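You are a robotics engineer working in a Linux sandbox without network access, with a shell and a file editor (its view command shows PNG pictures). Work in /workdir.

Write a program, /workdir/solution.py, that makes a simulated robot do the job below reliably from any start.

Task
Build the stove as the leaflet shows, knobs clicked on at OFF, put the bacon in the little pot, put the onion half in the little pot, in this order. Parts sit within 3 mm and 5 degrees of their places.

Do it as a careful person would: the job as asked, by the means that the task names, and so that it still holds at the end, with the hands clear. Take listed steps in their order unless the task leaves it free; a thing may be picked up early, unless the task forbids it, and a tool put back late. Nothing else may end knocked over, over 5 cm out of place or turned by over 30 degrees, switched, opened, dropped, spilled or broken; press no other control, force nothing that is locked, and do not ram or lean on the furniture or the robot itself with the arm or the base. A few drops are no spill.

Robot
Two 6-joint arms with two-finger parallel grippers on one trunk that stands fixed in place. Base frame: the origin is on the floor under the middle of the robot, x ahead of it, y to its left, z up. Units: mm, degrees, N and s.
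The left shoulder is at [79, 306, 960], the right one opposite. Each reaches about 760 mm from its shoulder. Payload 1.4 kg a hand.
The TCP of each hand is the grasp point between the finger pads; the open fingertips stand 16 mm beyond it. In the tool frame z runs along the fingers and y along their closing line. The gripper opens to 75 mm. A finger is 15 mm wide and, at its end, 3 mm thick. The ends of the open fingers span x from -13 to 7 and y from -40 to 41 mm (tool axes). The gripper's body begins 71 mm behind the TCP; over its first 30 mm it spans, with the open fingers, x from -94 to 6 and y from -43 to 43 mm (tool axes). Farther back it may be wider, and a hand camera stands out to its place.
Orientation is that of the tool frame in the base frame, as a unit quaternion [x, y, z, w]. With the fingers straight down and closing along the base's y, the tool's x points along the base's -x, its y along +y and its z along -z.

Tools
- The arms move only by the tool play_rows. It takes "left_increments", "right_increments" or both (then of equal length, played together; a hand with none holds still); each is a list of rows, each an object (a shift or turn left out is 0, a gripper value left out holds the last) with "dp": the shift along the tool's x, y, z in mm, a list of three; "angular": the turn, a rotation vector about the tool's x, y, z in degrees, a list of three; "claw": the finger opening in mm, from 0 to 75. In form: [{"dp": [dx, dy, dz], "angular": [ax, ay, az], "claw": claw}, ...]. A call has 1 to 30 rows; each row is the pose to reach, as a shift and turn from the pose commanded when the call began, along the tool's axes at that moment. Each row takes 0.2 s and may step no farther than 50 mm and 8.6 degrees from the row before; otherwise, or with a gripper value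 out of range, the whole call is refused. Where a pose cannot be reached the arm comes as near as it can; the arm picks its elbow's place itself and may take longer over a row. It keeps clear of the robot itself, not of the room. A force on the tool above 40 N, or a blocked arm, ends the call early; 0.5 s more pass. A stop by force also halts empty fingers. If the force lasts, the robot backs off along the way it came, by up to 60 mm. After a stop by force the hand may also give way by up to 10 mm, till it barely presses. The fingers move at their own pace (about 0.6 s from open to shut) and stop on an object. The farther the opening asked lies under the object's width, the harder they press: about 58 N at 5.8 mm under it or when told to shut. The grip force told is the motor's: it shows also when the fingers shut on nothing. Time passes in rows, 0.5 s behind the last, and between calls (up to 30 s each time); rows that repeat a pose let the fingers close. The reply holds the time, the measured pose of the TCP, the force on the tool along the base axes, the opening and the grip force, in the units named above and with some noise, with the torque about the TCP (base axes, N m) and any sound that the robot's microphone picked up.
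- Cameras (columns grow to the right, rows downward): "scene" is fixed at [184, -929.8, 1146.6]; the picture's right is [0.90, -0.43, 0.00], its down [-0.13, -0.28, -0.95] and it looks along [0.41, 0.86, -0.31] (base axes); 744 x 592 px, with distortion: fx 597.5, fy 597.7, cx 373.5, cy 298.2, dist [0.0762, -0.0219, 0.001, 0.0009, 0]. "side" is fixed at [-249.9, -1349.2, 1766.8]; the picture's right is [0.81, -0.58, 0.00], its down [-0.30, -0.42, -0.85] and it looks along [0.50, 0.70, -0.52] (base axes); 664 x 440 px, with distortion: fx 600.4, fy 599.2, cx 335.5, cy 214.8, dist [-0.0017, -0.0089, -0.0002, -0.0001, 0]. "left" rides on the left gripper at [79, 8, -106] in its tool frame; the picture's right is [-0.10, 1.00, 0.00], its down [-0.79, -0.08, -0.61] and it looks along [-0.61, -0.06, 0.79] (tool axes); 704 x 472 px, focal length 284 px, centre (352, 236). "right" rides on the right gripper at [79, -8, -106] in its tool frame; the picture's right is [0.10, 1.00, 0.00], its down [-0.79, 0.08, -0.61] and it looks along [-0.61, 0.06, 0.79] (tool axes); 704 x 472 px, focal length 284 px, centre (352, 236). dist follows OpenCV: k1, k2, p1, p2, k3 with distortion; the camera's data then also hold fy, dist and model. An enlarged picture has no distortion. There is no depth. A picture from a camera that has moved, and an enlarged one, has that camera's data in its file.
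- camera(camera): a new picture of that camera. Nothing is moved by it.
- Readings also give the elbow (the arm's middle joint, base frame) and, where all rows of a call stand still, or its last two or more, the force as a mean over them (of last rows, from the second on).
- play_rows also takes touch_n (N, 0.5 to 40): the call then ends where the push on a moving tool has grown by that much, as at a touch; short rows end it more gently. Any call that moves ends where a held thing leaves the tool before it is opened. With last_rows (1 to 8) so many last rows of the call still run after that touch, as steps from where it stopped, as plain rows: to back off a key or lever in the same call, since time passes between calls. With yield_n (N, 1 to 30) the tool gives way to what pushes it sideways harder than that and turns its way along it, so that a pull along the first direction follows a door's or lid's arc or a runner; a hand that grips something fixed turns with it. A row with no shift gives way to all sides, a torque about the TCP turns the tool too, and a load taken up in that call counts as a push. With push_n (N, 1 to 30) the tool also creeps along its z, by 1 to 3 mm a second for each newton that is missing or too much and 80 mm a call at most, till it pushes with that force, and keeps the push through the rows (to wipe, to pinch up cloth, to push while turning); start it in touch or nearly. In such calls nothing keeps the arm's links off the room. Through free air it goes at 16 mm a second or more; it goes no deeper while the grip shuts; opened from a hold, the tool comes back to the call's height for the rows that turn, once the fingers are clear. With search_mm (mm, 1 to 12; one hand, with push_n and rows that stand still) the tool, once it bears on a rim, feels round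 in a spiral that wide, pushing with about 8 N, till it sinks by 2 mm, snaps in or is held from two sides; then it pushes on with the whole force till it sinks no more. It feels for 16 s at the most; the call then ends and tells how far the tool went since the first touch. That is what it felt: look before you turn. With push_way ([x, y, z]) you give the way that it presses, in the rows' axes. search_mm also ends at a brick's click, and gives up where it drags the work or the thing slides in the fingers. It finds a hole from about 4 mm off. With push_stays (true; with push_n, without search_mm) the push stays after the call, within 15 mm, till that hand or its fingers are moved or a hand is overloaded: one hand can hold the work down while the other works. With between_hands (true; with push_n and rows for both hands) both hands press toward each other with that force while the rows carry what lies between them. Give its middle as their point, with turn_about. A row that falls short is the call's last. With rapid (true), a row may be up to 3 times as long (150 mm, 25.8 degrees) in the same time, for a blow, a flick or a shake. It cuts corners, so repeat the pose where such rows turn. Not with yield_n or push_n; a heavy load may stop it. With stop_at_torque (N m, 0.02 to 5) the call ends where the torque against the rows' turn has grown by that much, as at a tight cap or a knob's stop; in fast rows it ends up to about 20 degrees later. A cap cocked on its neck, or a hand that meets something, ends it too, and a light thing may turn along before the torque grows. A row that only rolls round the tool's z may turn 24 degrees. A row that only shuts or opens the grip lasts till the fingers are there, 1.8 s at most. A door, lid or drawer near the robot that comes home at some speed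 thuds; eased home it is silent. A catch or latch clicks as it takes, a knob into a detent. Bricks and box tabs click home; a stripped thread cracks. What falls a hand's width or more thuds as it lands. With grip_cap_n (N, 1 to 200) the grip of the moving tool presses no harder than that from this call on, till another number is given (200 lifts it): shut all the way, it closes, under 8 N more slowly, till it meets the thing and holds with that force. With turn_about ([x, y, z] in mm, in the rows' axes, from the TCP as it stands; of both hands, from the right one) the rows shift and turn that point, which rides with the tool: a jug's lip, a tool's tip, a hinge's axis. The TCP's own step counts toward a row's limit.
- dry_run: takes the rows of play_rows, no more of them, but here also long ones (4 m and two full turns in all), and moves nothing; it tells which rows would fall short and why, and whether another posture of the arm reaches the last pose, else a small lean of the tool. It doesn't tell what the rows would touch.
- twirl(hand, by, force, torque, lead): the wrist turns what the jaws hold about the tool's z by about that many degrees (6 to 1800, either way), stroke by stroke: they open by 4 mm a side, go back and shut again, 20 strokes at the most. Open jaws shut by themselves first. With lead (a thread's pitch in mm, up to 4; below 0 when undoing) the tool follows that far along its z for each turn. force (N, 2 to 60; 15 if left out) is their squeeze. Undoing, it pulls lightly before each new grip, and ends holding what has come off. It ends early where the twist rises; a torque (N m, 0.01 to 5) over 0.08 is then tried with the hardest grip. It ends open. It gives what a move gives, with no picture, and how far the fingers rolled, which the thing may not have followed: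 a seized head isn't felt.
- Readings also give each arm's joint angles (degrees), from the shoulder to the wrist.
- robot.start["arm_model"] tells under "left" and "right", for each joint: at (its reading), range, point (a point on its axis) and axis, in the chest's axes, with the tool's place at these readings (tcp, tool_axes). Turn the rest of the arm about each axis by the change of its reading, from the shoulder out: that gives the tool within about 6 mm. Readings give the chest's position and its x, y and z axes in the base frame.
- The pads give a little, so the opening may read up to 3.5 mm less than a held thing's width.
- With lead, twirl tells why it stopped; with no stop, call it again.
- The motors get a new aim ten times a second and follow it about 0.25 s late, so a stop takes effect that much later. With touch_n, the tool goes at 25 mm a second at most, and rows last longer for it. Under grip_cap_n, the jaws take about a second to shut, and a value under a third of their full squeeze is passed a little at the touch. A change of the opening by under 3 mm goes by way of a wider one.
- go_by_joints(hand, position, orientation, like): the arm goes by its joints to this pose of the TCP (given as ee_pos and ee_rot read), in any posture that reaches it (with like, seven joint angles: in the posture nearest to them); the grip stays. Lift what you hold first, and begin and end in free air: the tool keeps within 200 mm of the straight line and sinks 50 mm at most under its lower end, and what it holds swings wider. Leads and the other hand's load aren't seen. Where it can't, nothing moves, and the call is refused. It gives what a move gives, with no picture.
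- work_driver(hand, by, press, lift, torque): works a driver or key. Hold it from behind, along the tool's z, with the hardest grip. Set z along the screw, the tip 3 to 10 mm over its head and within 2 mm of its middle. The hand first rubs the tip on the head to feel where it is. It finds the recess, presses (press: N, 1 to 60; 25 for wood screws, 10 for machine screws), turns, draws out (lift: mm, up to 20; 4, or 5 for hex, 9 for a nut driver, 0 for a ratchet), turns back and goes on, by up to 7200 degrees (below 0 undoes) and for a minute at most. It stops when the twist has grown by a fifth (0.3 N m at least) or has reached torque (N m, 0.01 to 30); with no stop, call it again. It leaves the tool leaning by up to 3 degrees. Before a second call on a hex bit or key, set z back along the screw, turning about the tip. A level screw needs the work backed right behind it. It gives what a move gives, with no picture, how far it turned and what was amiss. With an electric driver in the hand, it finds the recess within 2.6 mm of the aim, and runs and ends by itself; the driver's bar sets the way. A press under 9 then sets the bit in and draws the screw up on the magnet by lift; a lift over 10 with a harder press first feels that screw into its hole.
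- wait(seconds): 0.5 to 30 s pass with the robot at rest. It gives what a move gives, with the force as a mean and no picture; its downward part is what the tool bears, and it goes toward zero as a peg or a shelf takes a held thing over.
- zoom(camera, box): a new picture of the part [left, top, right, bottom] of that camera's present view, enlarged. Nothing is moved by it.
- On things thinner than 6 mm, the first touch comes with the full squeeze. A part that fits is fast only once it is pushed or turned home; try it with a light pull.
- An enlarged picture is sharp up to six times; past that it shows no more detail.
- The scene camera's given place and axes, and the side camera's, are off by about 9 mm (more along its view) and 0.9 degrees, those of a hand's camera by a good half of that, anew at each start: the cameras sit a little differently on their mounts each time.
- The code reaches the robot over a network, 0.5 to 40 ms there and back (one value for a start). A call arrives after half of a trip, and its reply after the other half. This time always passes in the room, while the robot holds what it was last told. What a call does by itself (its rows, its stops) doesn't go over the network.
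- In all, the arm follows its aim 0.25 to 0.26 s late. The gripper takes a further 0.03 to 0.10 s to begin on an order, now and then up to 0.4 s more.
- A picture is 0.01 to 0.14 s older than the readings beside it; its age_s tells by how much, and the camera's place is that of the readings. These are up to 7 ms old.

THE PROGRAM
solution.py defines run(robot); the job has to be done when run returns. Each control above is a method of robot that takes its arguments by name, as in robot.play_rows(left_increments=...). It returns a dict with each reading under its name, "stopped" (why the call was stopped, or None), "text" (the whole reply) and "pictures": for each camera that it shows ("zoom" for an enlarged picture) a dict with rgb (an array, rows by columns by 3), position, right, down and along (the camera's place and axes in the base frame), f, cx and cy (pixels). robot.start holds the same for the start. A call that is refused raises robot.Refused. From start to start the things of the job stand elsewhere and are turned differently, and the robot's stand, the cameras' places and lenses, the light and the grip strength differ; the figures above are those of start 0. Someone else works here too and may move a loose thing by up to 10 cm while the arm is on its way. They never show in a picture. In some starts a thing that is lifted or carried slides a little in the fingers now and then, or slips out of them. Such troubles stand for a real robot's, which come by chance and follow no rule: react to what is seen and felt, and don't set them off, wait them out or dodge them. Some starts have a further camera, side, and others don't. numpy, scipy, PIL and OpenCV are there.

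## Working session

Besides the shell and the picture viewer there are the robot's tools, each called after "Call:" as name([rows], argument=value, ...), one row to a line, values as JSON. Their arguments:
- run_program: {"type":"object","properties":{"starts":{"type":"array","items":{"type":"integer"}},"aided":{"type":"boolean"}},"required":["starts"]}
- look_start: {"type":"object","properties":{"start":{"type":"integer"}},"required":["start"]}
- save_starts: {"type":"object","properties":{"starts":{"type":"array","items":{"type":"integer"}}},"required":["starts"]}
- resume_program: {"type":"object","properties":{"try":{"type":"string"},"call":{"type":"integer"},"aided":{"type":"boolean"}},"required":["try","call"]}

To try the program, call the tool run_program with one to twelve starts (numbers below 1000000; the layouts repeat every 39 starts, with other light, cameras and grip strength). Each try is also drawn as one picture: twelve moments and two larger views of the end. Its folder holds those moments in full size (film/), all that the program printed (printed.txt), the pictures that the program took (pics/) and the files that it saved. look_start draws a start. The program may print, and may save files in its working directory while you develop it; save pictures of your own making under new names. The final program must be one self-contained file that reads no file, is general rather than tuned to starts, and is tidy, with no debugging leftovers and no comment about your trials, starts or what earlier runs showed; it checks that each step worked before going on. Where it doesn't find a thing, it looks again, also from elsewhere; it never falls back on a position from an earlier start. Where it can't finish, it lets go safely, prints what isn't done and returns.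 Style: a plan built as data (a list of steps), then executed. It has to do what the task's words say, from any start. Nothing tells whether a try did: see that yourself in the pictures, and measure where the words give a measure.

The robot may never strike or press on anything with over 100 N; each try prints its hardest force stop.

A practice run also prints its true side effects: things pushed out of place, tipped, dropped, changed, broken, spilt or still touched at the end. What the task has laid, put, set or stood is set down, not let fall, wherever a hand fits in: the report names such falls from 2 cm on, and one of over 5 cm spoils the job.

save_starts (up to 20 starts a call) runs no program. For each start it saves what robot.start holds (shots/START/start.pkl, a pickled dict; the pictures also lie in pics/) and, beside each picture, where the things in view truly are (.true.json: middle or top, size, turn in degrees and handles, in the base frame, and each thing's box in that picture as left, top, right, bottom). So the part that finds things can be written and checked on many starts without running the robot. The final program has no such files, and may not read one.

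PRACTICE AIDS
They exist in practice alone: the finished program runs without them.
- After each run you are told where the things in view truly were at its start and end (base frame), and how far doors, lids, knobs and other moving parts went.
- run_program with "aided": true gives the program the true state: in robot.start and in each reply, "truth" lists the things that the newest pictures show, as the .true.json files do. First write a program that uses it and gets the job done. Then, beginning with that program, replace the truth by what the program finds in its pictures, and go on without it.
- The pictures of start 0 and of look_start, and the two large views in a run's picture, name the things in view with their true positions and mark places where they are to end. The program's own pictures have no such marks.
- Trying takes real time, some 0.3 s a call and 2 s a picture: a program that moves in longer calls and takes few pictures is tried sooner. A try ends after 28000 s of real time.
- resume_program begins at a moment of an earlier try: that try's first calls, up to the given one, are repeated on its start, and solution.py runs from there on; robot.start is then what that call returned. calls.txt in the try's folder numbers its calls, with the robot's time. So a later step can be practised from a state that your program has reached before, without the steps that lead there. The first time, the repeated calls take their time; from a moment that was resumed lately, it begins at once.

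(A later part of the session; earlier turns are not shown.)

View /workdir/runs/062_start624/film.png

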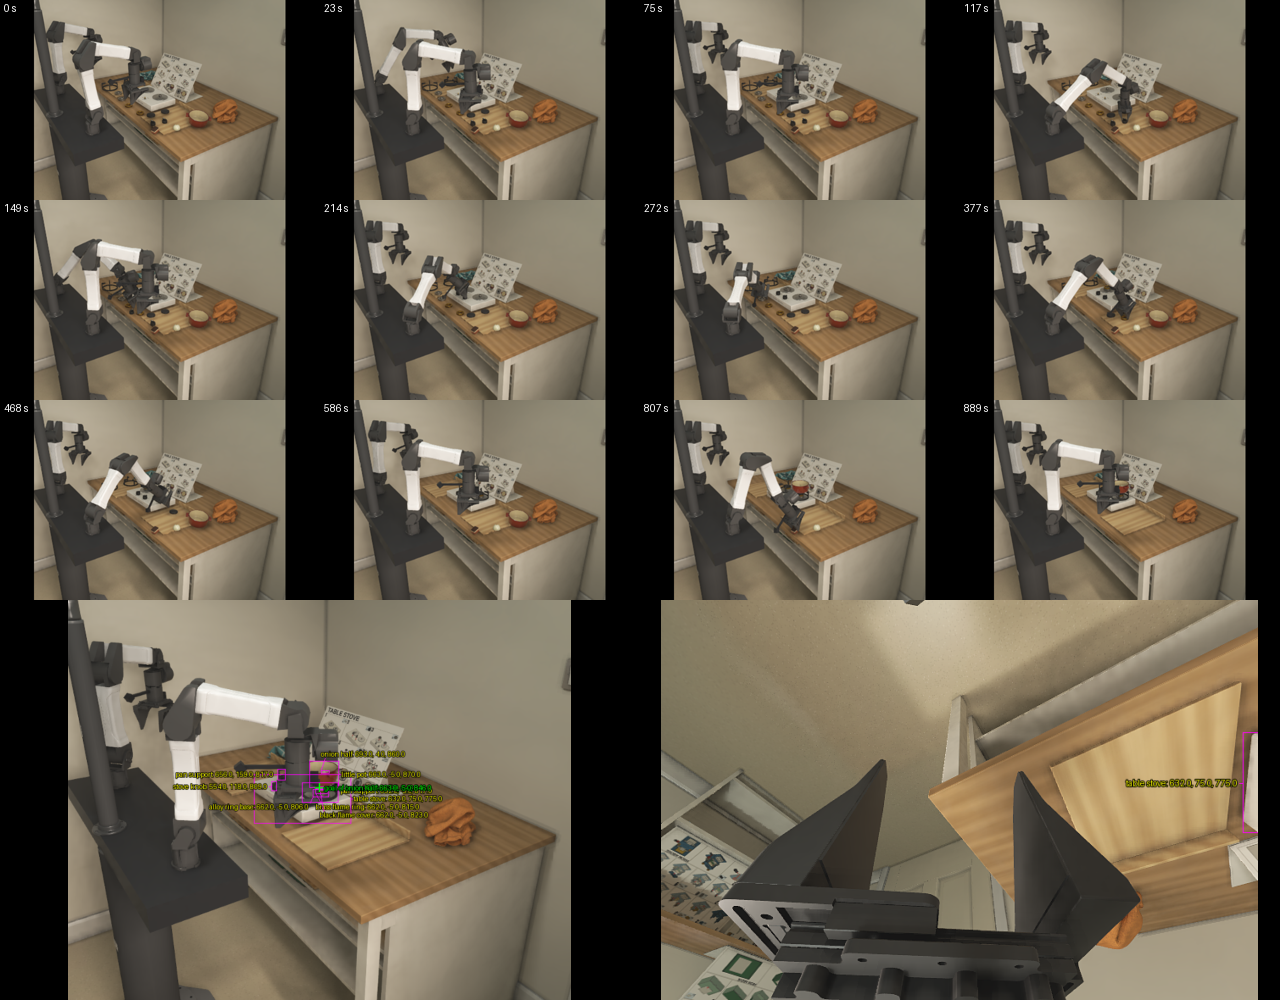

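Call:
run_program(starts=[605,606,607,608,609,610,611,612,613,614,615,616])

```text
start 605: the program ran to its end; ended at 584 s after 283 calls; force stops 0; side effects: none; picture: runs/063_start605/film.png
truly, at the start (base frame, mm): table stove middle [443.0, 175.0, 775.0], turned 3.0 degrees; alloy ring base middle [314.0, 366.0, 749.0], turned 66.0 degrees; brass flame ring middle [514.0, 442.0, 755.0], turned 146.0 degrees; black flame cover middle [420.0, 2.0, 756.0], turned -90.0 degrees; pan support middle [327.0, 593.0, 774.0], turned -119.0 degrees; alloy ring base middle [427.0, 354.0, 749.0], turned 34.0 degrees; brass flame ring middle [362.0, -83.0, 755.0], turned 12.0 degrees; black flame cover middle [556.0, -59.0, 756.0], turned 5.0 degrees; pan support middle [520.0, 598.0, 774.0], turned -45.0 degrees; little pot middle [510.0, -247.0, 774.0], turned -50.0 degrees; stove knob middle [293.0, -58.0, 762.0], turned -153.0 degrees; stove knob middle [430.0, -74.0, 762.0], turned -130.0 degrees; bacon middle [258.0, -165.0, 755.0], turned 99.0 degrees; little pot top [510.0, -244.0, 750.0], turned 130.0 degrees; onion half middle [331.0, -279.0, 754.0], turned 173.0 degrees; stove grate board middle [450.0, 540.0, 759.0], turned -90.0 degrees
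truly, at the end (base frame, mm): table stove middle [443.0, 175.0, 775.0], turned 3.0 degrees; alloy ring base middle [523.0, 207.0, 806.0], turned 58.0 degrees; brass flame ring middle [359.0, 200.0, 815.0], turned 109.0 degrees; black flame cover middle [359.0, 200.0, 823.0], turned -67.0 degrees; pan support middle [359.0, 200.0, 817.0], turned -177.0 degrees; alloy ring base middle [359.0, 199.0, 806.0], turned 7.0 degrees; brass flame ring middle [523.0, 207.0, 815.0], turned 45.0 degrees; black flame cover middle [523.0, 208.0, 823.0], turned 18.0 degrees; pan support middle [524.0, 207.0, 817.0], turned -88.0 degrees; little pot middle [524.0, 207.0, 870.0], turned 3.0 degrees; stove knob middle [402.0, 97.0, 809.0], turned 4.0 degrees; stove knob middle [492.0, 102.0, 809.0], turned 5.0 degrees; bacon middle [497.0, 217.0, 861.0], turned 167.0 degrees; little pot top [524.0, 207.0, 846.0], turned -177.0 degrees; onion half middle [540.0, 203.0, 860.0], turned -134.0 degrees; stove grate board middle [450.0, 540.0, 759.0], turned -90.0 degrees

start 606: the program ran to its end; ended at 645 s after 306 calls; force stops 0; side effects: none; picture: runs/063_start606/film.png
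truly, at the start (base frame, mm): table stove middle [535.0, 125.0, 775.0], turned -90.0 degrees; alloy ring base middle [364.0, 56.0, 749.0], turned 53.0 degrees; brass flame ring middle [600.0, 370.0, 755.0], turned -88.0 degrees; black flame cover middle [571.0, -97.0, 756.0], turned -54.0 degrees; pan support middle [409.0, 542.0, 774.0], turned -46.0 degrees; alloy ring base middle [324.0, 188.0, 749.0], turned 179.0 degrees; brass flame ring middle [346.0, -59.0, 752.0], turned -107.0 degrees; black flame cover middle [464.0, -256.0, 756.0], turned 180.0 degrees; pan support middle [580.0, 484.0, 774.0], turned -89.0 degrees; little pot middle [568.0, -238.0, 777.0], turned -90.0 degrees; stove knob middle [322.0, -205.0, 753.0], turned 121.0 degrees; stove knob middle [406.0, -154.0, 762.0], turned 130.0 degrees; bacon middle [378.0, -265.0, 762.0], turned -78.0 degrees; little pot top [568.0, -238.0, 753.0], turned 90.0 degrees; onion half middle [397.0, -338.0, 759.0], turned -98.0 degrees; little pot board middle [500.0, -190.0, 759.0], turned -90.0 degrees
truly, at the end (base frame, mm): table stove middle [535.0, 125.0, 775.0], turned -90.0 degrees; alloy ring base middle [562.0, 207.0, 806.0], turned 94.0 degrees; brass flame ring middle [562.0, 42.0, 815.0], turned -128.0 degrees; black flame cover middle [562.0, 208.0, 823.0], turned -63.0 degrees; pan support middle [562.0, 208.0, 817.0], turned -90.0 degrees; alloy ring base middle [563.0, 43.0, 806.0], turned -177.0 degrees; brass flame ring middle [562.0, 207.0, 815.0], turned -58.0 degrees; black flame cover middle [562.0, 42.0, 823.0], turned -159.0 degrees; pan support middle [562.0, 44.0, 817.0], turned -180.0 degrees; little pot middle [563.0, 44.0, 870.0], turned -92.0 degrees; stove knob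 middle [459.0, 80.0, 809.0], turned -91.0 degrees; stove knob middle [459.0, 170.0, 809.0], turned -92.0 degrees; bacon middle [569.0, 20.0, 859.0], turned -51.0 degrees; little pot top [563.0, 44.0, 846.0], turned 88.0 degrees; onion half middle [585.0, 64.0, 860.0], turned 17.0 degrees; stove grate board middle [500.0, 440.0, 759.0], turned -90.0 degrees
the alloy base is not where it was

start 607: the program ran to its end; ended at 514 s after 254 calls; force stops 0; side effects: none; picture: runs/063_start607/film.png
truly, at the start (base frame, mm): table stove middle [485.0, 275.0, 775.0], turned -90.0 degrees; alloy ring base middle [325.0, 378.0, 749.0], turned 113.0 degrees; brass flame ring middle [475.0, 512.0, 755.0], turned 31.0 degrees; black flame cover middle [420.0, 52.0, 756.0], turned -90.0 degrees; pan support middle [349.0, 673.0, 774.0], turned -47.0 degrees; alloy ring base middle [378.0, 523.0, 758.0], turned 42.0 degrees; brass flame ring middle [318.0, -227.0, 746.0], turned -50.0 degrees; black flame cover middle [512.0, 52.0, 756.0], turned -90.0 degrees; pan support middle [507.0, 669.0, 774.0], turned -47.0 degrees; little pot middle [536.0, -107.0, 777.0], turned 179.0 degrees; stove knob middle [270.0, -62.0, 753.0], turned -135.0 degrees; stove knob middle [369.0, -9.0, 762.0], turned 5.0 degrees; bacon middle [328.0, -115.0, 762.0], turned -78.0 degrees; little pot top [536.0, -107.0, 753.0], turned -1.0 degrees; onion half middle [412.0, -97.0, 763.0], turned 46.0 degrees; little pot board middle [450.0, -40.0, 759.0], turned -90.0 degrees
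truly, at the end (base frame, mm): table stove middle [485.0, 275.0, 775.0], turned -90.0 degrees; alloy ring base middle [513.0, 194.0, 806.0], turned 72.0 degrees; brass flame ring middle [514.0, 194.0, 815.0], turned -10.0 degrees; black flame cover middle [514.0, 357.0, 823.0], turned -41.0 degrees; pan support middle [513.0, 358.0, 817.0], turned -90.0 degrees; alloy ring base middle [514.0, 357.0, 806.0], turned 11.0 degrees; brass flame ring middle [514.0, 357.0, 815.0], turned 20.0 degrees; black flame cover middle [513.0, 194.0, 823.0], turned -81.0 degrees; pan support middle [512.0, 193.0, 817.0], turned -90.0 degrees; little pot middle [513.0, 192.0, 870.0], turned -89.0 degrees; stove knob middle [409.0, 320.0, 809.0], turned -90.0 degrees; stove knob middle [409.0, 230.0, 809.0], turned -89.0 degrees; bacon middle [484.0, 200.0, 859.0], turned -19.0 degrees; little pot top [513.0, 192.0, 846.0], turned 91.0 degrees; onion half middle [529.0, 189.0, 860.0], turned 76.0 degrees; stove grate board middle [435.0, 613.0, 759.0], turned -92.0 degrees

start 608: the program ran to its end; ended at 733 s after 339 calls; force stops 0; side effects: none; picture: runs/063_start608/film.png
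truly, at the start (base frame, mm): table stove middle [435.0, 125.0, 775.0], turned -90.0 degrees; alloy ring base middle [282.0, 56.0, 749.0], turned -8.0 degrees; brass flame ring middle [395.0, 342.0, 755.0], turned -13.0 degrees; black flame cover middle [265.0, 187.0, 747.0], turned 134.0 degrees; pan support middle [292.0, 555.0, 773.0], turned 105.0 degrees; alloy ring base middle [233.0, 316.0, 756.0], turned 30.0 degrees; brass flame ring middle [350.0, -122.0, 755.0], turned 87.0 degrees; black flame cover middle [513.0, -106.0, 756.0], turned 147.0 degrees; pan support middle [471.0, 499.0, 774.0], turned -45.0 degrees; little pot middle [475.0, -290.0, 777.0], turned -70.0 degrees; stove knob middle [275.0, -178.0, 762.0], turned -90.0 degrees; stove knob middle [343.0, -178.0, 762.0], turned -90.0 degrees; bacon middle [225.0, -240.0, 759.0], turned 34.0 degrees; little pot top [475.0, -290.0, 753.0], turned 110.0 degrees; onion half middle [326.0, -311.0, 763.0], turned 95.0 degrees; stove grate board middle [402.0, 441.0, 759.0], turned -90.0 degrees
truly, at the end (base frame, mm): table stove middle [435.0, 125.0, 775.0], turned -90.0 degrees; alloy ring base middle [462.0, 207.0, 806.0], turned 62.0 degrees; brass flame ring middle [462.0, 42.0, 815.0], turned -63.0 degrees; black flame cover middle [462.0, 208.0, 823.0], turned 166.0 degrees; pan support middle [463.0, 207.0, 817.0], turned 0.0 degrees; alloy ring base middle [462.0, 43.0, 806.0], turned 70.0 degrees; brass flame ring middle [462.0, 207.0, 815.0], turned 137.0 degrees; black flame cover middle [462.0, 42.0, 823.0], turned 177.0 degrees; pan support middle [462.0, 43.0, 817.0], turned -90.0 degrees; little pot middle [463.0, 42.0, 870.0], turned -91.0 degrees; stove knob middle [359.0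, 170.0, 809.0], turned -88.0 degrees; stove knob middle [359.0, 80.0, 809.0], turned -92.0 degrees; bacon middle [437.0, 49.0, 859.0], turned 160.0 degrees; little pot top [463.0, 42.0, 846.0], turned 89.0 degrees; onion half middle [485.0, 22.0, 860.0], turned 125.0 degrees; stove grate board middle [402.0, 441.0, 759.0], turned -90.0 degrees
the brass ring is not where it was
the left arm did not get there: stopped in row 10 (left hand): the held thing left the tool; the commanded pose is now the measured one
the little pot does not sit right

start 609: the program ran to its end; ended at 584 s after 290 calls; force stops 0; side effects: bacon was let fall 2 cm into its place; picture: runs/063_start609/film.png
truly, at the start (base frame, mm): table stove middle [485.0, 125.0, 775.0], turned -90.0 degrees; alloy ring base middle [304.0, 325.0, 758.0], turned -104.0 degrees; brass flame ring middle [530.0, 355.0, 755.0], turned -90.0 degrees; black flame cover middle [299.0, 33.0, 747.0], turned -40.0 degrees; pan support middle [324.0, 575.0, 771.0], turned -152.0 degrees; alloy ring base middle [294.0, 206.0, 749.0], turned -42.0 degrees; brass flame ring middle [311.0, -95.0, 755.0], turned 132.0 degrees; black flame cover middle [316.0, -278.0, 756.0], turned -157.0 degrees; pan support middle [520.0, 498.0, 774.0], turned -45.0 degrees; little pot middle [551.0, -267.0, 777.0], turned 72.0 degrees; stove knob middle [339.0, -177.0, 762.0], turned -19.0 degrees; stove knob middle [413.0, -206.0, 762.0], turned 46.0 degrees; bacon middle [387.0, -357.0, 758.0], turned 26.0 degrees; little pot top [551.0, -267.0, 753.0], turned -108.0 degrees; onion half middle [411.0, -281.0, 763.0], turned -90.0 degrees; stove grate board middle [450.0, 440.0, 759.0], turned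 -90.0 degrees
truly, at the end (base frame, mm): table stove middle [485.0, 125.0, 775.0], turned -90.0 degrees; alloy ring base middle [514.0, 43.0, 806.0], turned 174.0 degrees; brass flame ring middle [513.0, 43.0, 815.0], turned -121.0 degrees; black flame cover middle [513.0, 207.0, 823.0], turned 50.0 degrees; pan support middle [513.0, 207.0, 817.0], turned 90.0 degrees; alloy ring base middle [513.0, 207.0, 806.0], turned -12.0 degrees; brass flame ring middle [513.0, 207.0, 815.0], turned 131.0 degrees; black flame cover middle [513.0, 43.0, 823.0], turned -117.0 degrees; pan support middle [513.0, 44.0, 817.0], turned -90.0 degrees; little pot middle [513.0, 43.0, 870.0], turned 90.0 degrees; stove knob middle [409.0, 170.0, 809.0], turned -90.0 degrees; stove knob middle [409.0, 80.0, 809.0], turned -90.0 degrees; bacon middle [503.0, 30.0, 859.0], turned 40.0 degrees; little pot top [513.0, 43.0, 846.0], turned -90.0 degrees; onion half middle [534.0, 64.0, 860.0], turned -64.0 degrees; stove grate board middle [450.0, 440.0, 759.0], turned -90.0 degrees
the knob is not where it was
the left arm did not get there: stopped in row 11 (left hand): the held thing left the tool; the commanded pose is now the measured one

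start 610: the program ran to its end; ended at 758 s after 357 calls; force stops 0; side effects: none; picture: runs/063_start610/film.png
truly, at the start (base frame, mm): table stove middle [483.0, 199.0, 775.0], turned 3.0 degrees; alloy ring base middle [349.0, 365.0, 757.0], turned 78.0 degrees; brass flame ring middle [609.0, 396.0, 755.0], turned -61.0 degrees; black flame cover middle [581.0, -42.0, 756.0], turned 37.0 degrees; pan support middle [362.0, 606.0, 771.0], turned 28.0 degrees; alloy ring base middle [500.0, 372.0, 758.0], turned 178.0 degrees; brass flame ring middle [376.0, -10.0, 755.0], turned -62.0 degrees; black flame cover middle [409.0, -203.0, 756.0], turned 131.0 degrees; pan support middle [564.0, 607.0, 774.0], turned -142.0 degrees; little pot middle [565.0, -181.0, 777.0], turned -93.0 degrees; stove knob middle [330.0, -133.0, 759.0], turned 145.0 degrees; stove knob middle [402.0, -108.0, 762.0], turned -140.0 degrees; bacon middle [317.0, -197.0, 758.0], turned 105.0 degrees; little pot top [565.0, -181.0, 753.0], turned 87.0 degrees; onion half middle [439.0, -303.0, 754.0], turned -124.0 degrees; little pot board middle [499.0, -130.0, 759.0], turned -93.0 degrees
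truly, at the end (base frame, mm): table stove middle [483.0, 199.0, 775.0], turned 3.0 degrees; alloy ring base middle [399.0, 223.0, 806.0], turned 19.0 degrees; brass flame ring middle [562.0, 231.0, 815.0], turned -82.0 degrees; black flame cover middle [562.0, 231.0, 823.0], turned 56.0 degrees; pan support middle [400.0, 224.0, 817.0], turned -87.0 degrees; alloy ring base middle [563.0, 231.0, 806.0], turned 158.0 degrees; brass flame ring middle [400.0, 223.0, 815.0], turned -43.0 degrees; black flame cover middle [400.0, 223.0, 823.0], turned 171.0 degrees; pan support middle [563.0, 231.0, 817.0], turned -178.0 degrees; little pot middle [564.0, 230.0, 870.0], turned 3.0 degrees; stove knob middle [441.0, 121.0, 809.0], turned 2.0 degrees; stove knob middle [531.0, 125.0, 809.0], turned 4.0 degrees; bacon middle [535.0, 235.0, 859.0], turned 173.0 degrees; little pot top [564.0, 230.0, 846.0], turned -177.0 degrees; onion half middle [582.0, 225.0, 860.0], turned -54.0 degrees; stove grate board middle [504.0, 492.0, 759.0], turned -88.0 degrees
the little pot does not sit right
the little pot does not sit right

start 611: the program ran to its end; ended at 592 s after 291 calls; force stops 0; side effects: none; picture: runs/063_start611/film.png
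truly, at the start (base frame, mm): table stove middle [535.0, 225.0, 775.0], turned -90.0 degrees; alloy ring base middle [357.0, 207.0, 749.0], turned -156.0 degrees; brass flame ring middle [417.0, 466.0, 755.0], turned -100.0 degrees; black flame cover middle [423.0, 14.0, 756.0], turned 166.0 degrees; pan support middle [404.0, 611.0, 774.0], turned -48.0 degrees; alloy ring base middle [354.0, 336.0, 749.0], turned -22.0 degrees; brass flame ring middle [327.0, -268.0, 746.0], turned 170.0 degrees; black flame cover middle [562.0, 2.0, 756.0], turned -90.0 degrees; pan support middle [562.0, 602.0, 774.0], turned -48.0 degrees; little pot middle [568.0, -138.0, 777.0], turned -90.0 degrees; stove knob middle [406.0, -68.0, 762.0], turned -75.0 degrees; stove knob middle [470.0, -64.0, 762.0], turned -137.0 degrees; bacon middle [391.0, -262.0, 753.0], turned -82.0 degrees; little pot top [568.0, -138.0, 753.0], turned 90.0 degrees; onion half middle [440.0, -155.0, 763.0], turned -63.0 degrees; stove grate board middle [489.0, 548.0, 759.0], turned -93.0 degrees
truly, at the end (base frame, mm): table stove middle [535.0, 225.0, 775.0], turned -90.0 degrees; alloy ring base middle [562.0, 307.0, 806.0], turned -116.0 degrees; brass flame ring middle [562.0, 308.0, 815.0], turned -130.0 degrees; black flame cover middle [562.0, 308.0, 823.0], turned -143.0 degrees; pan support middle [562.0, 308.0, 817.0], turned -90.0 degrees; alloy ring base middle [563.0, 143.0, 806.0], turned -52.0 degrees; brass flame ring middle [562.0, 143.0, 815.0], turned -139.0 degrees; black flame cover middle [563.0, 142.0, 823.0], turned -70.0 degrees; pan support middle [562.0, 144.0, 817.0], turned -90.0 degrees; little pot middle [563.0, 142.0, 870.0], turned -90.0 degrees; stove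 knob middle [459.0, 180.0, 809.0], turned -89.0 degrees; stove knob middle [459.0, 270.0, 809.0], turned -91.0 degrees; bacon middle [579.0, 161.0, 859.0], turned 10.0 degrees; little pot top [563.0, 142.0, 846.0], turned 90.0 degrees; onion half middle [570.0, 113.0, 860.0], turned -83.0 degrees; stove grate board middle [489.0, 548.0, 759.0], turned -93.0 degrees
the little pot does not sit right

start 612: the program ran to its end; ended at 609 s after 290 calls; force stops 0; side effects: none; picture: runs/063_start612/film.png
truly, at the start (base frame, mm): table stove middle [554.0, 76.0, 775.0], turned -89.0 degrees; alloy ring base middle [494.0, 317.0, 758.0], turned -136.0 degrees; brass flame ring middle [370.0, 238.0, 746.0], turned 137.0 degrees; black flame cover middle [470.0, -148.0, 756.0], turned -90.0 degrees; pan support middle [363.0, 475.0, 774.0], turned -135.0 degrees; alloy ring base middle [360.0, 45.0, 749.0], turned -30.0 degrees; brass flame ring middle [341.0, 156.0, 746.0], turned 88.0 degrees; black flame cover middle [360.0, -50.0, 747.0], turned -123.0 degrees; pan support middle [565.0, 462.0, 774.0], turned -43.0 degrees; little pot middle [568.0, -288.0, 777.0], turned -90.0 degrees; stove knob middle [330.0, -248.0, 759.0], turned 4.0 degrees; stove knob middle [421.0, -218.0, 762.0], turned 130.0 degrees; bacon middle [341.0, -432.0, 753.0], turned 68.0 degrees; little pot top [568.0, -288.0, 753.0], turned 90.0 degrees; onion half middle [422.0, -337.0, 763.0], turned -121.0 degrees; little pot board middle [500.0, -240.0, 759.0], turned -90.0 degrees
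truly, at the end (base frame, mm): table stove middle [554.0, 76.0, 775.0], turned -89.0 degrees; alloy ring base middle [583.0, -5.0, 806.0], turned -176.0 degrees; brass flame ring middle [583.0, -5.0, 815.0], turned 97.0 degrees; black flame cover middle [583.0, -4.0, 823.0], turned -81.0 degrees; pan support middle [584.0, -4.0, 817.0], turned -179.0 degrees; alloy ring base middle [580.0, 158.0, 806.0], turned -10.0 degrees; brass flame ring middle [580.0, 157.0, 815.0], turned 97.0 degrees; black flame cover middle [581.0, 157.0, 823.0], turned -96.0 degrees; pan support middle [580.0, 160.0, 817.0], turned -89.0 degrees; little pot middle [584.0, -6.0, 870.0], turned -88.0 degrees; stove knob middle [479.0, 30.0, 809.0], turned -89.0 degrees; stove knob middle [477.0, 120.0, 809.0], turned -90.0 degrees; bacon middle [556.0, -15.0, 859.0], turned 112.0 degrees; little pot top [584.0, -6.0, 846.0], turned 92.0 degrees; onion half middle [601.0, 0.0, 860.0], turned -125.0 degrees; stove grate board middle [497.0, 401.0, 759.0], turned -88.0 degrees
the fingers did not close on the black cover
the black cover is not where it was
the little pot is not where it was

start 613: the program ran to its end; ended at 642 s after 306 calls; force stops 0; side effects: none; picture: runs/063_start613/film.png
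truly, at the start (base frame, mm): table stove middle [485.0, 125.0, 775.0], turned -90.0 degrees; alloy ring base middle [319.0, 315.0, 758.0], turned 9.0 degrees; brass flame ring middle [509.0, 341.0, 755.0], turned -177.0 degrees; black flame cover middle [426.0, -106.0, 756.0], turned -90.0 degrees; pan support middle [323.0, 552.0, 772.0], turned -166.0 degrees; alloy ring base middle [358.0, 399.0, 758.0], turned -164.0 degrees; brass flame ring middle [312.0, -105.0, 755.0], turned -1.0 degrees; black flame cover middle [303.0, 160.0, 747.0], turned 108.0 degrees; pan support middle [520.0, 498.0, 774.0], turned -45.0 degrees; little pot middle [524.0, -245.0, 777.0], turned -90.0 degrees; stove knob middle [279.0, -208.0, 753.0], turned 32.0 degrees; stove knob middle [375.0, -168.0, 762.0], turned 8.0 degrees; bacon middle [306.0, -296.0, 762.0], turned -157.0 degrees; little pot top [524.0, -245.0, 753.0], turned 90.0 degrees; onion half middle [408.0, -249.0, 763.0], turned -39.0 degrees; little pot board middle [456.0, -197.0, 759.0], turned -90.0 degrees
truly, at the end (base frame, mm): table stove middle [485.0, 125.0, 775.0], turned -90.0 degrees; alloy ring base middle [513.0, 44.0, 806.0], turned -12.0 degrees; brass flame ring middle [514.0, 44.0, 815.0], turned 163.0 degrees; black flame cover middle [512.0, 208.0, 823.0], turned -20.0 degrees; pan support middle [512.0, 207.0, 817.0], turned 90.0 degrees; alloy ring base middle [512.0, 207.0, 806.0], turned -144.0 degrees; brass flame ring middle [512.0, 207.0, 815.0], turned 90.0 degrees; black flame cover middle [513.0, 44.0, 823.0], turned 128.0 degrees; pan support middle [513.0, 44.0, 817.0], turned -90.0 degrees; little pot middle [514.0, 42.0, 870.0], turned -90.0 degrees; stove knob middle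 [409.0, 80.0, 809.0], turned -89.0 degrees; stove knob middle [409.0, 170.0, 809.0], turned -89.0 degrees; bacon middle [533.0, 24.0, 859.0], turned -129.0 degrees; little pot top [514.0, 42.0, 846.0], turned 90.0 degrees; onion half middle [521.0, 69.0, 860.0], turned 31.0 degrees; stove grate board middle [450.0, 440.0, 759.0], turned -90.0 degrees
the left arm did not get there: stopped in row 9 (left hand): the held thing left the tool; the commanded pose is now the measured one
the fingers did not get round the black cover

start 614: the program ran to its end; ended at 965 s after 482 calls; force stops 0; side effects: bacon was let fall 2 cm into its place; picture: runs/063_start614/film.png
truly, at the start (base frame, mm): table stove middle [635.0, 75.0, 775.0], turned -90.0 degrees; alloy ring base middle [450.0, 326.0, 758.0], turned -7.0 degrees; brass flame ring middle [579.0, 300.0, 755.0], turned 20.0 degrees; black flame cover middle [543.0, -150.0, 756.0], turned 177.0 degrees; pan support middle [494.0, 527.0, 772.0], turned 85.0 degrees; alloy ring base middle [477.0, 226.0, 749.0], turned -2.0 degrees; brass flame ring middle [469.0, 12.0, 746.0], turned 96.0 degrees; black flame cover middle [433.0, -160.0, 753.0], turned -103.0 degrees; pan support middle [670.0, 448.0, 774.0], turned -45.0 degrees; little pot middle [674.0, -291.0, 777.0], turned -89.0 degrees; stove knob middle [402.0, -262.0, 753.0], turned 65.0 degrees; stove knob middle [532.0, -241.0, 762.0], turned -50.0 degrees; bacon middle [491.0, -392.0, 758.0], turned -13.0 degrees; little pot top [674.0, -291.0, 753.0], turned 91.0 degrees; onion half middle [562.0, -361.0, 763.0], turned -38.0 degrees; little pot board middle [605.0, -244.0, 759.0], turned -89.0 degrees
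truly, at the end (base frame, mm): table stove middle [635.0, 75.0, 775.0], turned -90.0 degrees; alloy ring base middle [662.0, 157.0, 806.0], turned -48.0 degrees; brass flame ring middle [663.0, -6.0, 815.0], turned -8.0 degrees; black flame cover middle [662.0, 156.0, 823.0], turned -175.0 degrees; pan support middle [662.0, 158.0, 817.0], turned 0.0 degrees; alloy ring base middle [663.0, -6.0, 806.0], turned -43.0 degrees; brass flame ring middle [662.0, 156.0, 815.0], turned 115.0 degrees; black flame cover middle [663.0, -6.0, 823.0], turned -84.0 degrees; pan support middle [663.0, -6.0, 817.0], turned -90.0 degrees; little pot middle [664.0, -6.0, 870.0], turned -91.0 degrees; stove knob middle [559.0, 30.0, 809.0], turned -90.0 degrees; stove knob middle [559.0, 120.0, 809.0], turned -89.0 degrees; bacon middle [662.0, -33.0, 859.0], turned 48.0 degrees; little pot top [664.0, -6.0, 846.0], turned 89.0 degrees; onion half middle [694.0, 1.0, 860.0], turned -6.0 degrees; stove grate board middle [600.0, 390.0, 759.0], turned -90.0 degrees
the little pot does not sit right
the little pot does not sit right
the little pot does not sit right
the little pot does not sit right
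the little pot does not sit right

start 615: the program ran to its end; ended at 666 s after 317 calls; force stops 0; side effects: none; picture: runs/063_start615/film.png
truly, at the start (base frame, mm): table stove middle [535.0, 125.0, 775.0], turned -90.0 degrees; alloy ring base middle [318.0, 136.0, 749.0], turned 49.0 degrees; brass flame ring middle [556.0, 341.0, 755.0], turned 19.0 degrees; black flame cover middle [484.0, -111.0, 756.0], turned 84.0 degrees; pan support middle [382.0, 500.0, 774.0], turned 117.0 degrees; alloy ring base middle [358.0, 248.0, 749.0], turned -35.0 degrees; brass flame ring middle [360.0, 20.0, 746.0], turned -32.0 degrees; black flame cover middle [581.0, -161.0, 756.0], turned 85.0 degrees; pan support middle [570.0, 498.0, 774.0], turned -45.0 degrees; little pot middle [571.0, -341.0, 774.0], turned 65.0 degrees; stove knob middle [357.0, -143.0, 762.0], turned -162.0 degrees; stove knob middle [514.0, -182.0, 762.0], turned -82.0 degrees; bacon middle [362.0, -315.0, 762.0], turned -131.0 degrees; little pot top [571.0, -337.0, 751.0], turned -115.0 degrees; onion half middle [426.0, -236.0, 763.0], turned -116.0 degrees; little pot board middle [500.0, -190.0, 759.0], turned -90.0 degrees
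truly, at the end (base frame, mm): table stove middle [535.0, 125.0, 775.0], turned -90.0 degrees; alloy ring base middle [563.0, 207.0, 806.0], turned 79.0 degrees; brass flame ring middle [562.0, 43.0, 815.0], turned 10.0 degrees; black flame cover middle [564.0, 206.0, 823.0], turned 115.0 degrees; pan support middle [562.0, 207.0, 817.0], turned 0.0 degrees; alloy ring base middle [562.0, 43.0, 806.0], turned -64.0 degrees; brass flame ring middle [564.0, 206.0, 815.0], turned -1.0 degrees; black flame cover middle [561.0, 43.0, 823.0], turned 115.0 degrees; pan support middle [562.0, 44.0, 817.0], turned -90.0 degrees; little pot middle [562.0, 43.0, 870.0], turned 89.0 degrees; stove knob middle [459.0, 170.0, 809.0], turned -91.0 degrees; stove knob middle [459.0, 80.0, 809.0], turned -91.0 degrees; bacon middle [568.0, 67.0, 859.0], turned -130.0 degrees; little pot top [562.0, 43.0, 846.0], turned -91.0 degrees; onion half middle [582.0, 23.0, 860.0], turned -98.0 degrees; stove grate board middle [500.0, 440.0, 759.0], turned -90.0 degrees
the little pot does not sit right

start 616: the program ran to its end; ended at 715 s after 358 calls; force stops 0; side effects: none; picture: runs/063_start616/film.png
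truly, at the start (base frame, mm): table stove middle [538.0, 223.0, 775.0], turned -90.0 degrees; alloy ring base middle [370.0, 310.0, 749.0], turned 163.0 degrees; brass flame ring middle [580.0, 455.0, 755.0], turned -90.0 degrees; black flame cover middle [361.0, 200.0, 747.0], turned 53.0 degrees; pan support middle [371.0, 585.0, 774.0], turned -3.0 degrees; alloy ring base middle [477.0, 455.0, 758.0], turned -90.0 degrees; brass flame ring middle [354.0, 15.0, 755.0], turned 135.0 degrees; black flame cover middle [458.0, -7.0, 756.0], turned 86.0 degrees; pan support middle [570.0, 598.0, 774.0], turned -45.0 degrees; little pot middle [585.0, -186.0, 777.0], turned 94.0 degrees; stove knob middle [318.0, -65.0, 753.0], turned 10.0 degrees; stove knob middle [433.0, -83.0, 762.0], turned 112.0 degrees; bacon middle [341.0, -204.0, 762.0], turned 179.0 degrees; little pot top [585.0, -186.0, 753.0], turned -86.0 degrees; onion half middle [390.0, -273.0, 754.0], turned 107.0 degrees; little pot board middle [500.0, -90.0, 759.0], turned -90.0 degrees
truly, at the end (base frame, mm): table stove middle [538.0, 223.0, 775.0], turned -90.0 degrees; alloy ring base middle [566.0, 305.0, 806.0], turned 162.0 degrees; brass flame ring middle [567.0, 304.0, 815.0], turned -100.0 degrees; black flame cover middle [564.0, 141.0, 823.0], turned 53.0 degrees; pan support middle [566.0, 305.0, 817.0], turned -90.0 degrees; alloy ring base middle [565.0, 141.0, 806.0], turned -130.0 degrees; brass flame ring middle [565.0, 141.0, 815.0], turned 164.0 degrees; black flame cover middle [567.0, 304.0, 823.0], turned 125.0 degrees; pan support middle [566.0, 141.0, 817.0], turned -90.0 degrees; little pot middle [567.0, 141.0, 870.0], turned 87.0 degrees; stove knob middle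 [462.0, 178.0, 809.0], turned -89.0 degrees; stove knob middle [462.0, 268.0, 809.0], turned -91.0 degrees; bacon middle [574.0, 155.0, 859.0], turned -64.0 degrees; little pot top [567.0, 141.0, 846.0], turned -93.0 degrees; onion half middle [559.0, 112.0, 860.0], turned 58.0 degrees; stove grate board middle [500.0, 540.0, 759.0], turned -90.0 degrees
truly, parts that move: green mailer front wall turns from 90 (shut) to 0 (open) degrees: 0 at the start, 0 to 0 on the way, 0 at the end
the little pot does not sit right
the fingers did not get round the onion half
```

```bash
cd /workdir && cmp solution.py final_062.py && echo same && cat > /tmp/e063.txt <<'EOF'
605|443 175 3|b 523 207 806 0;r 359 200 815 0;c 359 200 823 0;s 359 200 817 -177;b 359 199 806 0;r 523 207 815 0;c 523 208 823 0;s 524 207 817 -88;p 524 207 870 3;k 402 97 809 4;k 492 102 809 5;B 497 217 861 0;O 540 203 860 0
606|535 125 -90|b 562 207 806 0;r 562 42 815 0;c 562 208 823 0;s 562 208 817 -90;b 563 43 806 0;r 562 207 815 0;c 562 42 823 0;s 562 44 817 -180;p 563 44 870 -92;k 459 80 809 -91;k 459 170 809 -92;B 569 20 859 0;O 585 64 860 0
607|485 275 -90|b 513 194 806 0;r 514 194 815 0;c 514 357 823 0;s 513 358 817 -90;b 514 357 806 0;r 514 357 815 0;c 513 194 823 0;s 512 193 817 -90;p 513 192 870 -89;k 409 320 809 -90;k 409 230 809 -89;B 484 200 859 0;O 529 189 860 0
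608|435 125 -90|b 462 207 806 0;r 462 42 815 0;c 462 208 823 0;s 463 207 817 0;b 462 43 806 0;r 462 207 815 0;c 462 42 823 0;s 462 43 817 -90;p 463 42 870 -91;k 359 170 809 -88;k 359 80 809 -92;B 437 49 859 0;O 485 22 860 0
609|485 125 -90|b 514 43 806 0;r 513 43 815 0;c 513 207 823 0;s 513 207 817 90;b 513 207 806 0;r 513 207 815 0;c 513 43 823 0;s 513 44 817 -90;p 513 43 870 90;k 409 170 809 -90;k 409 80 809 -90;B 503 30 859 0;O 534 64 860 0
610|483 199 3|b 399 223 806 0;r 562 231 815 0;c 562 231 823 0;s 400 224 817 -87;b 563 231 806 0;r 400 223 815 0;c 400 223 823 0;s 563 231 817 -178;p 564 230 870 3;k 441 121 809 2;k 531 125 809 4;B 535 235 859 0;O 582 225 860 0
611|535 225 -90|b 562 307 806 0;r 562 308 815 0;c 562 308 823 0;s 562 308 817 -90;b 563 143 806 0;r 562 143 815 0;c 563 142 823 0;s 562 144 817 -90;p 563 142 870 -90;k 459 180 809 -89;k 459 270 809 -91;B 579 161 859 0;O 570 113 860 0
612|554 76 -89|b 583 -5 806 0;r 583 -5 815 0;c 583 -4 823 0;s 584 -4 817 -179;b 580 158 806 0;r 580 157 815 0;c 581 157 823 0;s 580 160 817 -89;p 584 -6 870 -88;k 479 30 809 -89;k 477 120 809 -90;B 556 -15 859 0;O 601 0 860 0
613|485 125 -90|b 513 44 806 0;r 514 44 815 0;c 512 208 823 0;s 512 207 817 90;b 512 207 806 0;r 512 207 815 0;c 513 44 823 0;s 513 44 817 -90;p 514 42 870 -90;k 409 80 809 -89;k 409 170 809 -89;B 533 24 859 0;O 521 69 860 0
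614|635 75 -90|b 662 157 806 0;r 663 -6 815 0;c 662 156 823 0;s 662 158 817 0;b 663 -6 806 0;r 662 156 815 0;c 663 -6 823 0;s 663 -6 817 -90;p 664 -6 870 -91;k 559 30 809 -90;k 559 120 809 -89;B 662 -33 859 0;O 694 1 860 0
615|535 125 -90|b 563 207 806 0;r 562 43 815 0;c 564 206 823 0;s 562 207 817 0;b 562 43 806 0;r 564 206 815 0;c 561 43 823 0;s 562 44 817 -90;p 562 43 870 89;k 459 170 809 -91;k 459 80 809 -91;B 568 67 859 0;O 582 23 860 0
616|538 223 -90|b 566 305 806 0;r 567 304 815 0;c 564 141 823 0;s 566 305 817 -90;b 565 141 806 0;r 565 141 815 0;c 567 304 823 0;s 566 141 817 -90;p 567 141 870 87;k 462 178 809 -89;k 462 268 809 -91;B 574 155 859 0;O 559 112 860 0
EOF
python tools/judge.py /tmp/e063.txt
for p in "left the tool" "pot does not sit right" "fingers did not" "not where it was" "not done"; do echo "$p: $(grep -l "$p" runs/06[23]_start*/printed.txt | sed 's/.*start//;s/\/.*//' | tr '\n' ' ')"; done
for d in runs/06[23]_start*; do echo -n "${d##*start}:$(tail -12 $d/calls.txt | awk '{print $NF}' | cut -c1 | tr -d '\n') "; done
```

```text
same
605 OK   B:28/861 O:17/860 b:0.7/0 c:1.5/0 k:0.5/2 p:0.6/0 r:1.5/0 s:1.5/1
606 OK   B:24/859 O:30/860 b:1.0/0 c:1.4/0 k:0/2 p:1.0/2 r:1.4/0 s:1.4/0
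607 OK   B:30/859 O:16/860 b:1.0/0 c:1.0/0 k:0/1 p:1.0/1 r:1.4/0 s:1.0/0
608 OK   B:27/859 O:30/860 b:1.0/0 c:1.4/0 k:0/2 p:1.0/1 r:1.4/0 s:1.0/0
609 OK   B:16/859 O:30/860 b:1.0/0 c:0/0 k:0/0 p:0/0 r:0/0 s:1.0/0
610 OK   B:29/859 O:20/860 b:0.7/0 c:1.4/0 k:1.1/1 p:1.4/0 r:1.4/0 s:1.4/1
611 OK   B:24/859 O:31/860 b:1.0/0 c:1.4/0 k:0/1 p:1.0/0 r:1.4/0 s:1.4/0
612 OK   B:29/859 O:18/860 b:0.7/0 c:1.6/0 k:0.4/1 p:0.8/1 r:1.6/0 s:1.6/0
613 OK   B:28/859 O:27/860 b:1.0/0 c:1.4/0 k:0/1 p:1.4/0 r:1.4/0 s:1.0/0
614 OK   B:26/859 O:32/860 b:1.0/0 c:1.4/0 k:0/1 p:1.4/1 r:1.4/0 s:1.4/0
615 OK   B:25/859 O:28/860 b:1.0/0 c:2.0/0 k:0/1 p:1.0/1 r:1.4/0 s:1.4/0
616 OK   B:16/859 O:30/860 b:1.0/0 c:2.0/0 k:0/1 p:1.0/3 r:1.4/0 s:0/0
left the tool: 608 609 613 
pot does not sit right: 595 596 598 599 600 601 603 624 608 610 611 614 615 616 
fingers did not: 612 613 616 
not where it was: 598 604 624 606 608 609 612 
not done: 
594:pppppppzpzpp 595:ppppppppzpzp 596:ppppppppzpzp 597:ppppppppzpzp 598:pppppppzpzpp 599:pppppppzpzpp 600:ppppppppzpzp 601:ppppppppzpzp 602:ppppppppzpzp 603:ppppppppzpzp 604:ppppppppzpzp 624:ppppppppzpzp 605:ppppppppzpzp 606:cpppppppzpzp 607:ppppppppzpzp 608:ppppppppzpzp 609:pppppppzpzpp 610:ppppppzpzpzp 611:ppppppppzpzp 612:cpppppppzpzp 613:pppppppzpzpp 614:pppppppzpzpp 615:ppppppppzpzp 616:ppppppppzpzp 
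```

```bash
cd /workdir && cmp solution.py final_062.py && echo same && wc -l solution.py && python3 -c "import ast;ast.parse(open('solution.py').read());print('parses')" && grep -nE "open\(|pickle|truth|np\.load|imread|imwrite" solution.py | head
```

```text
same
2307 solution.py
parses
```

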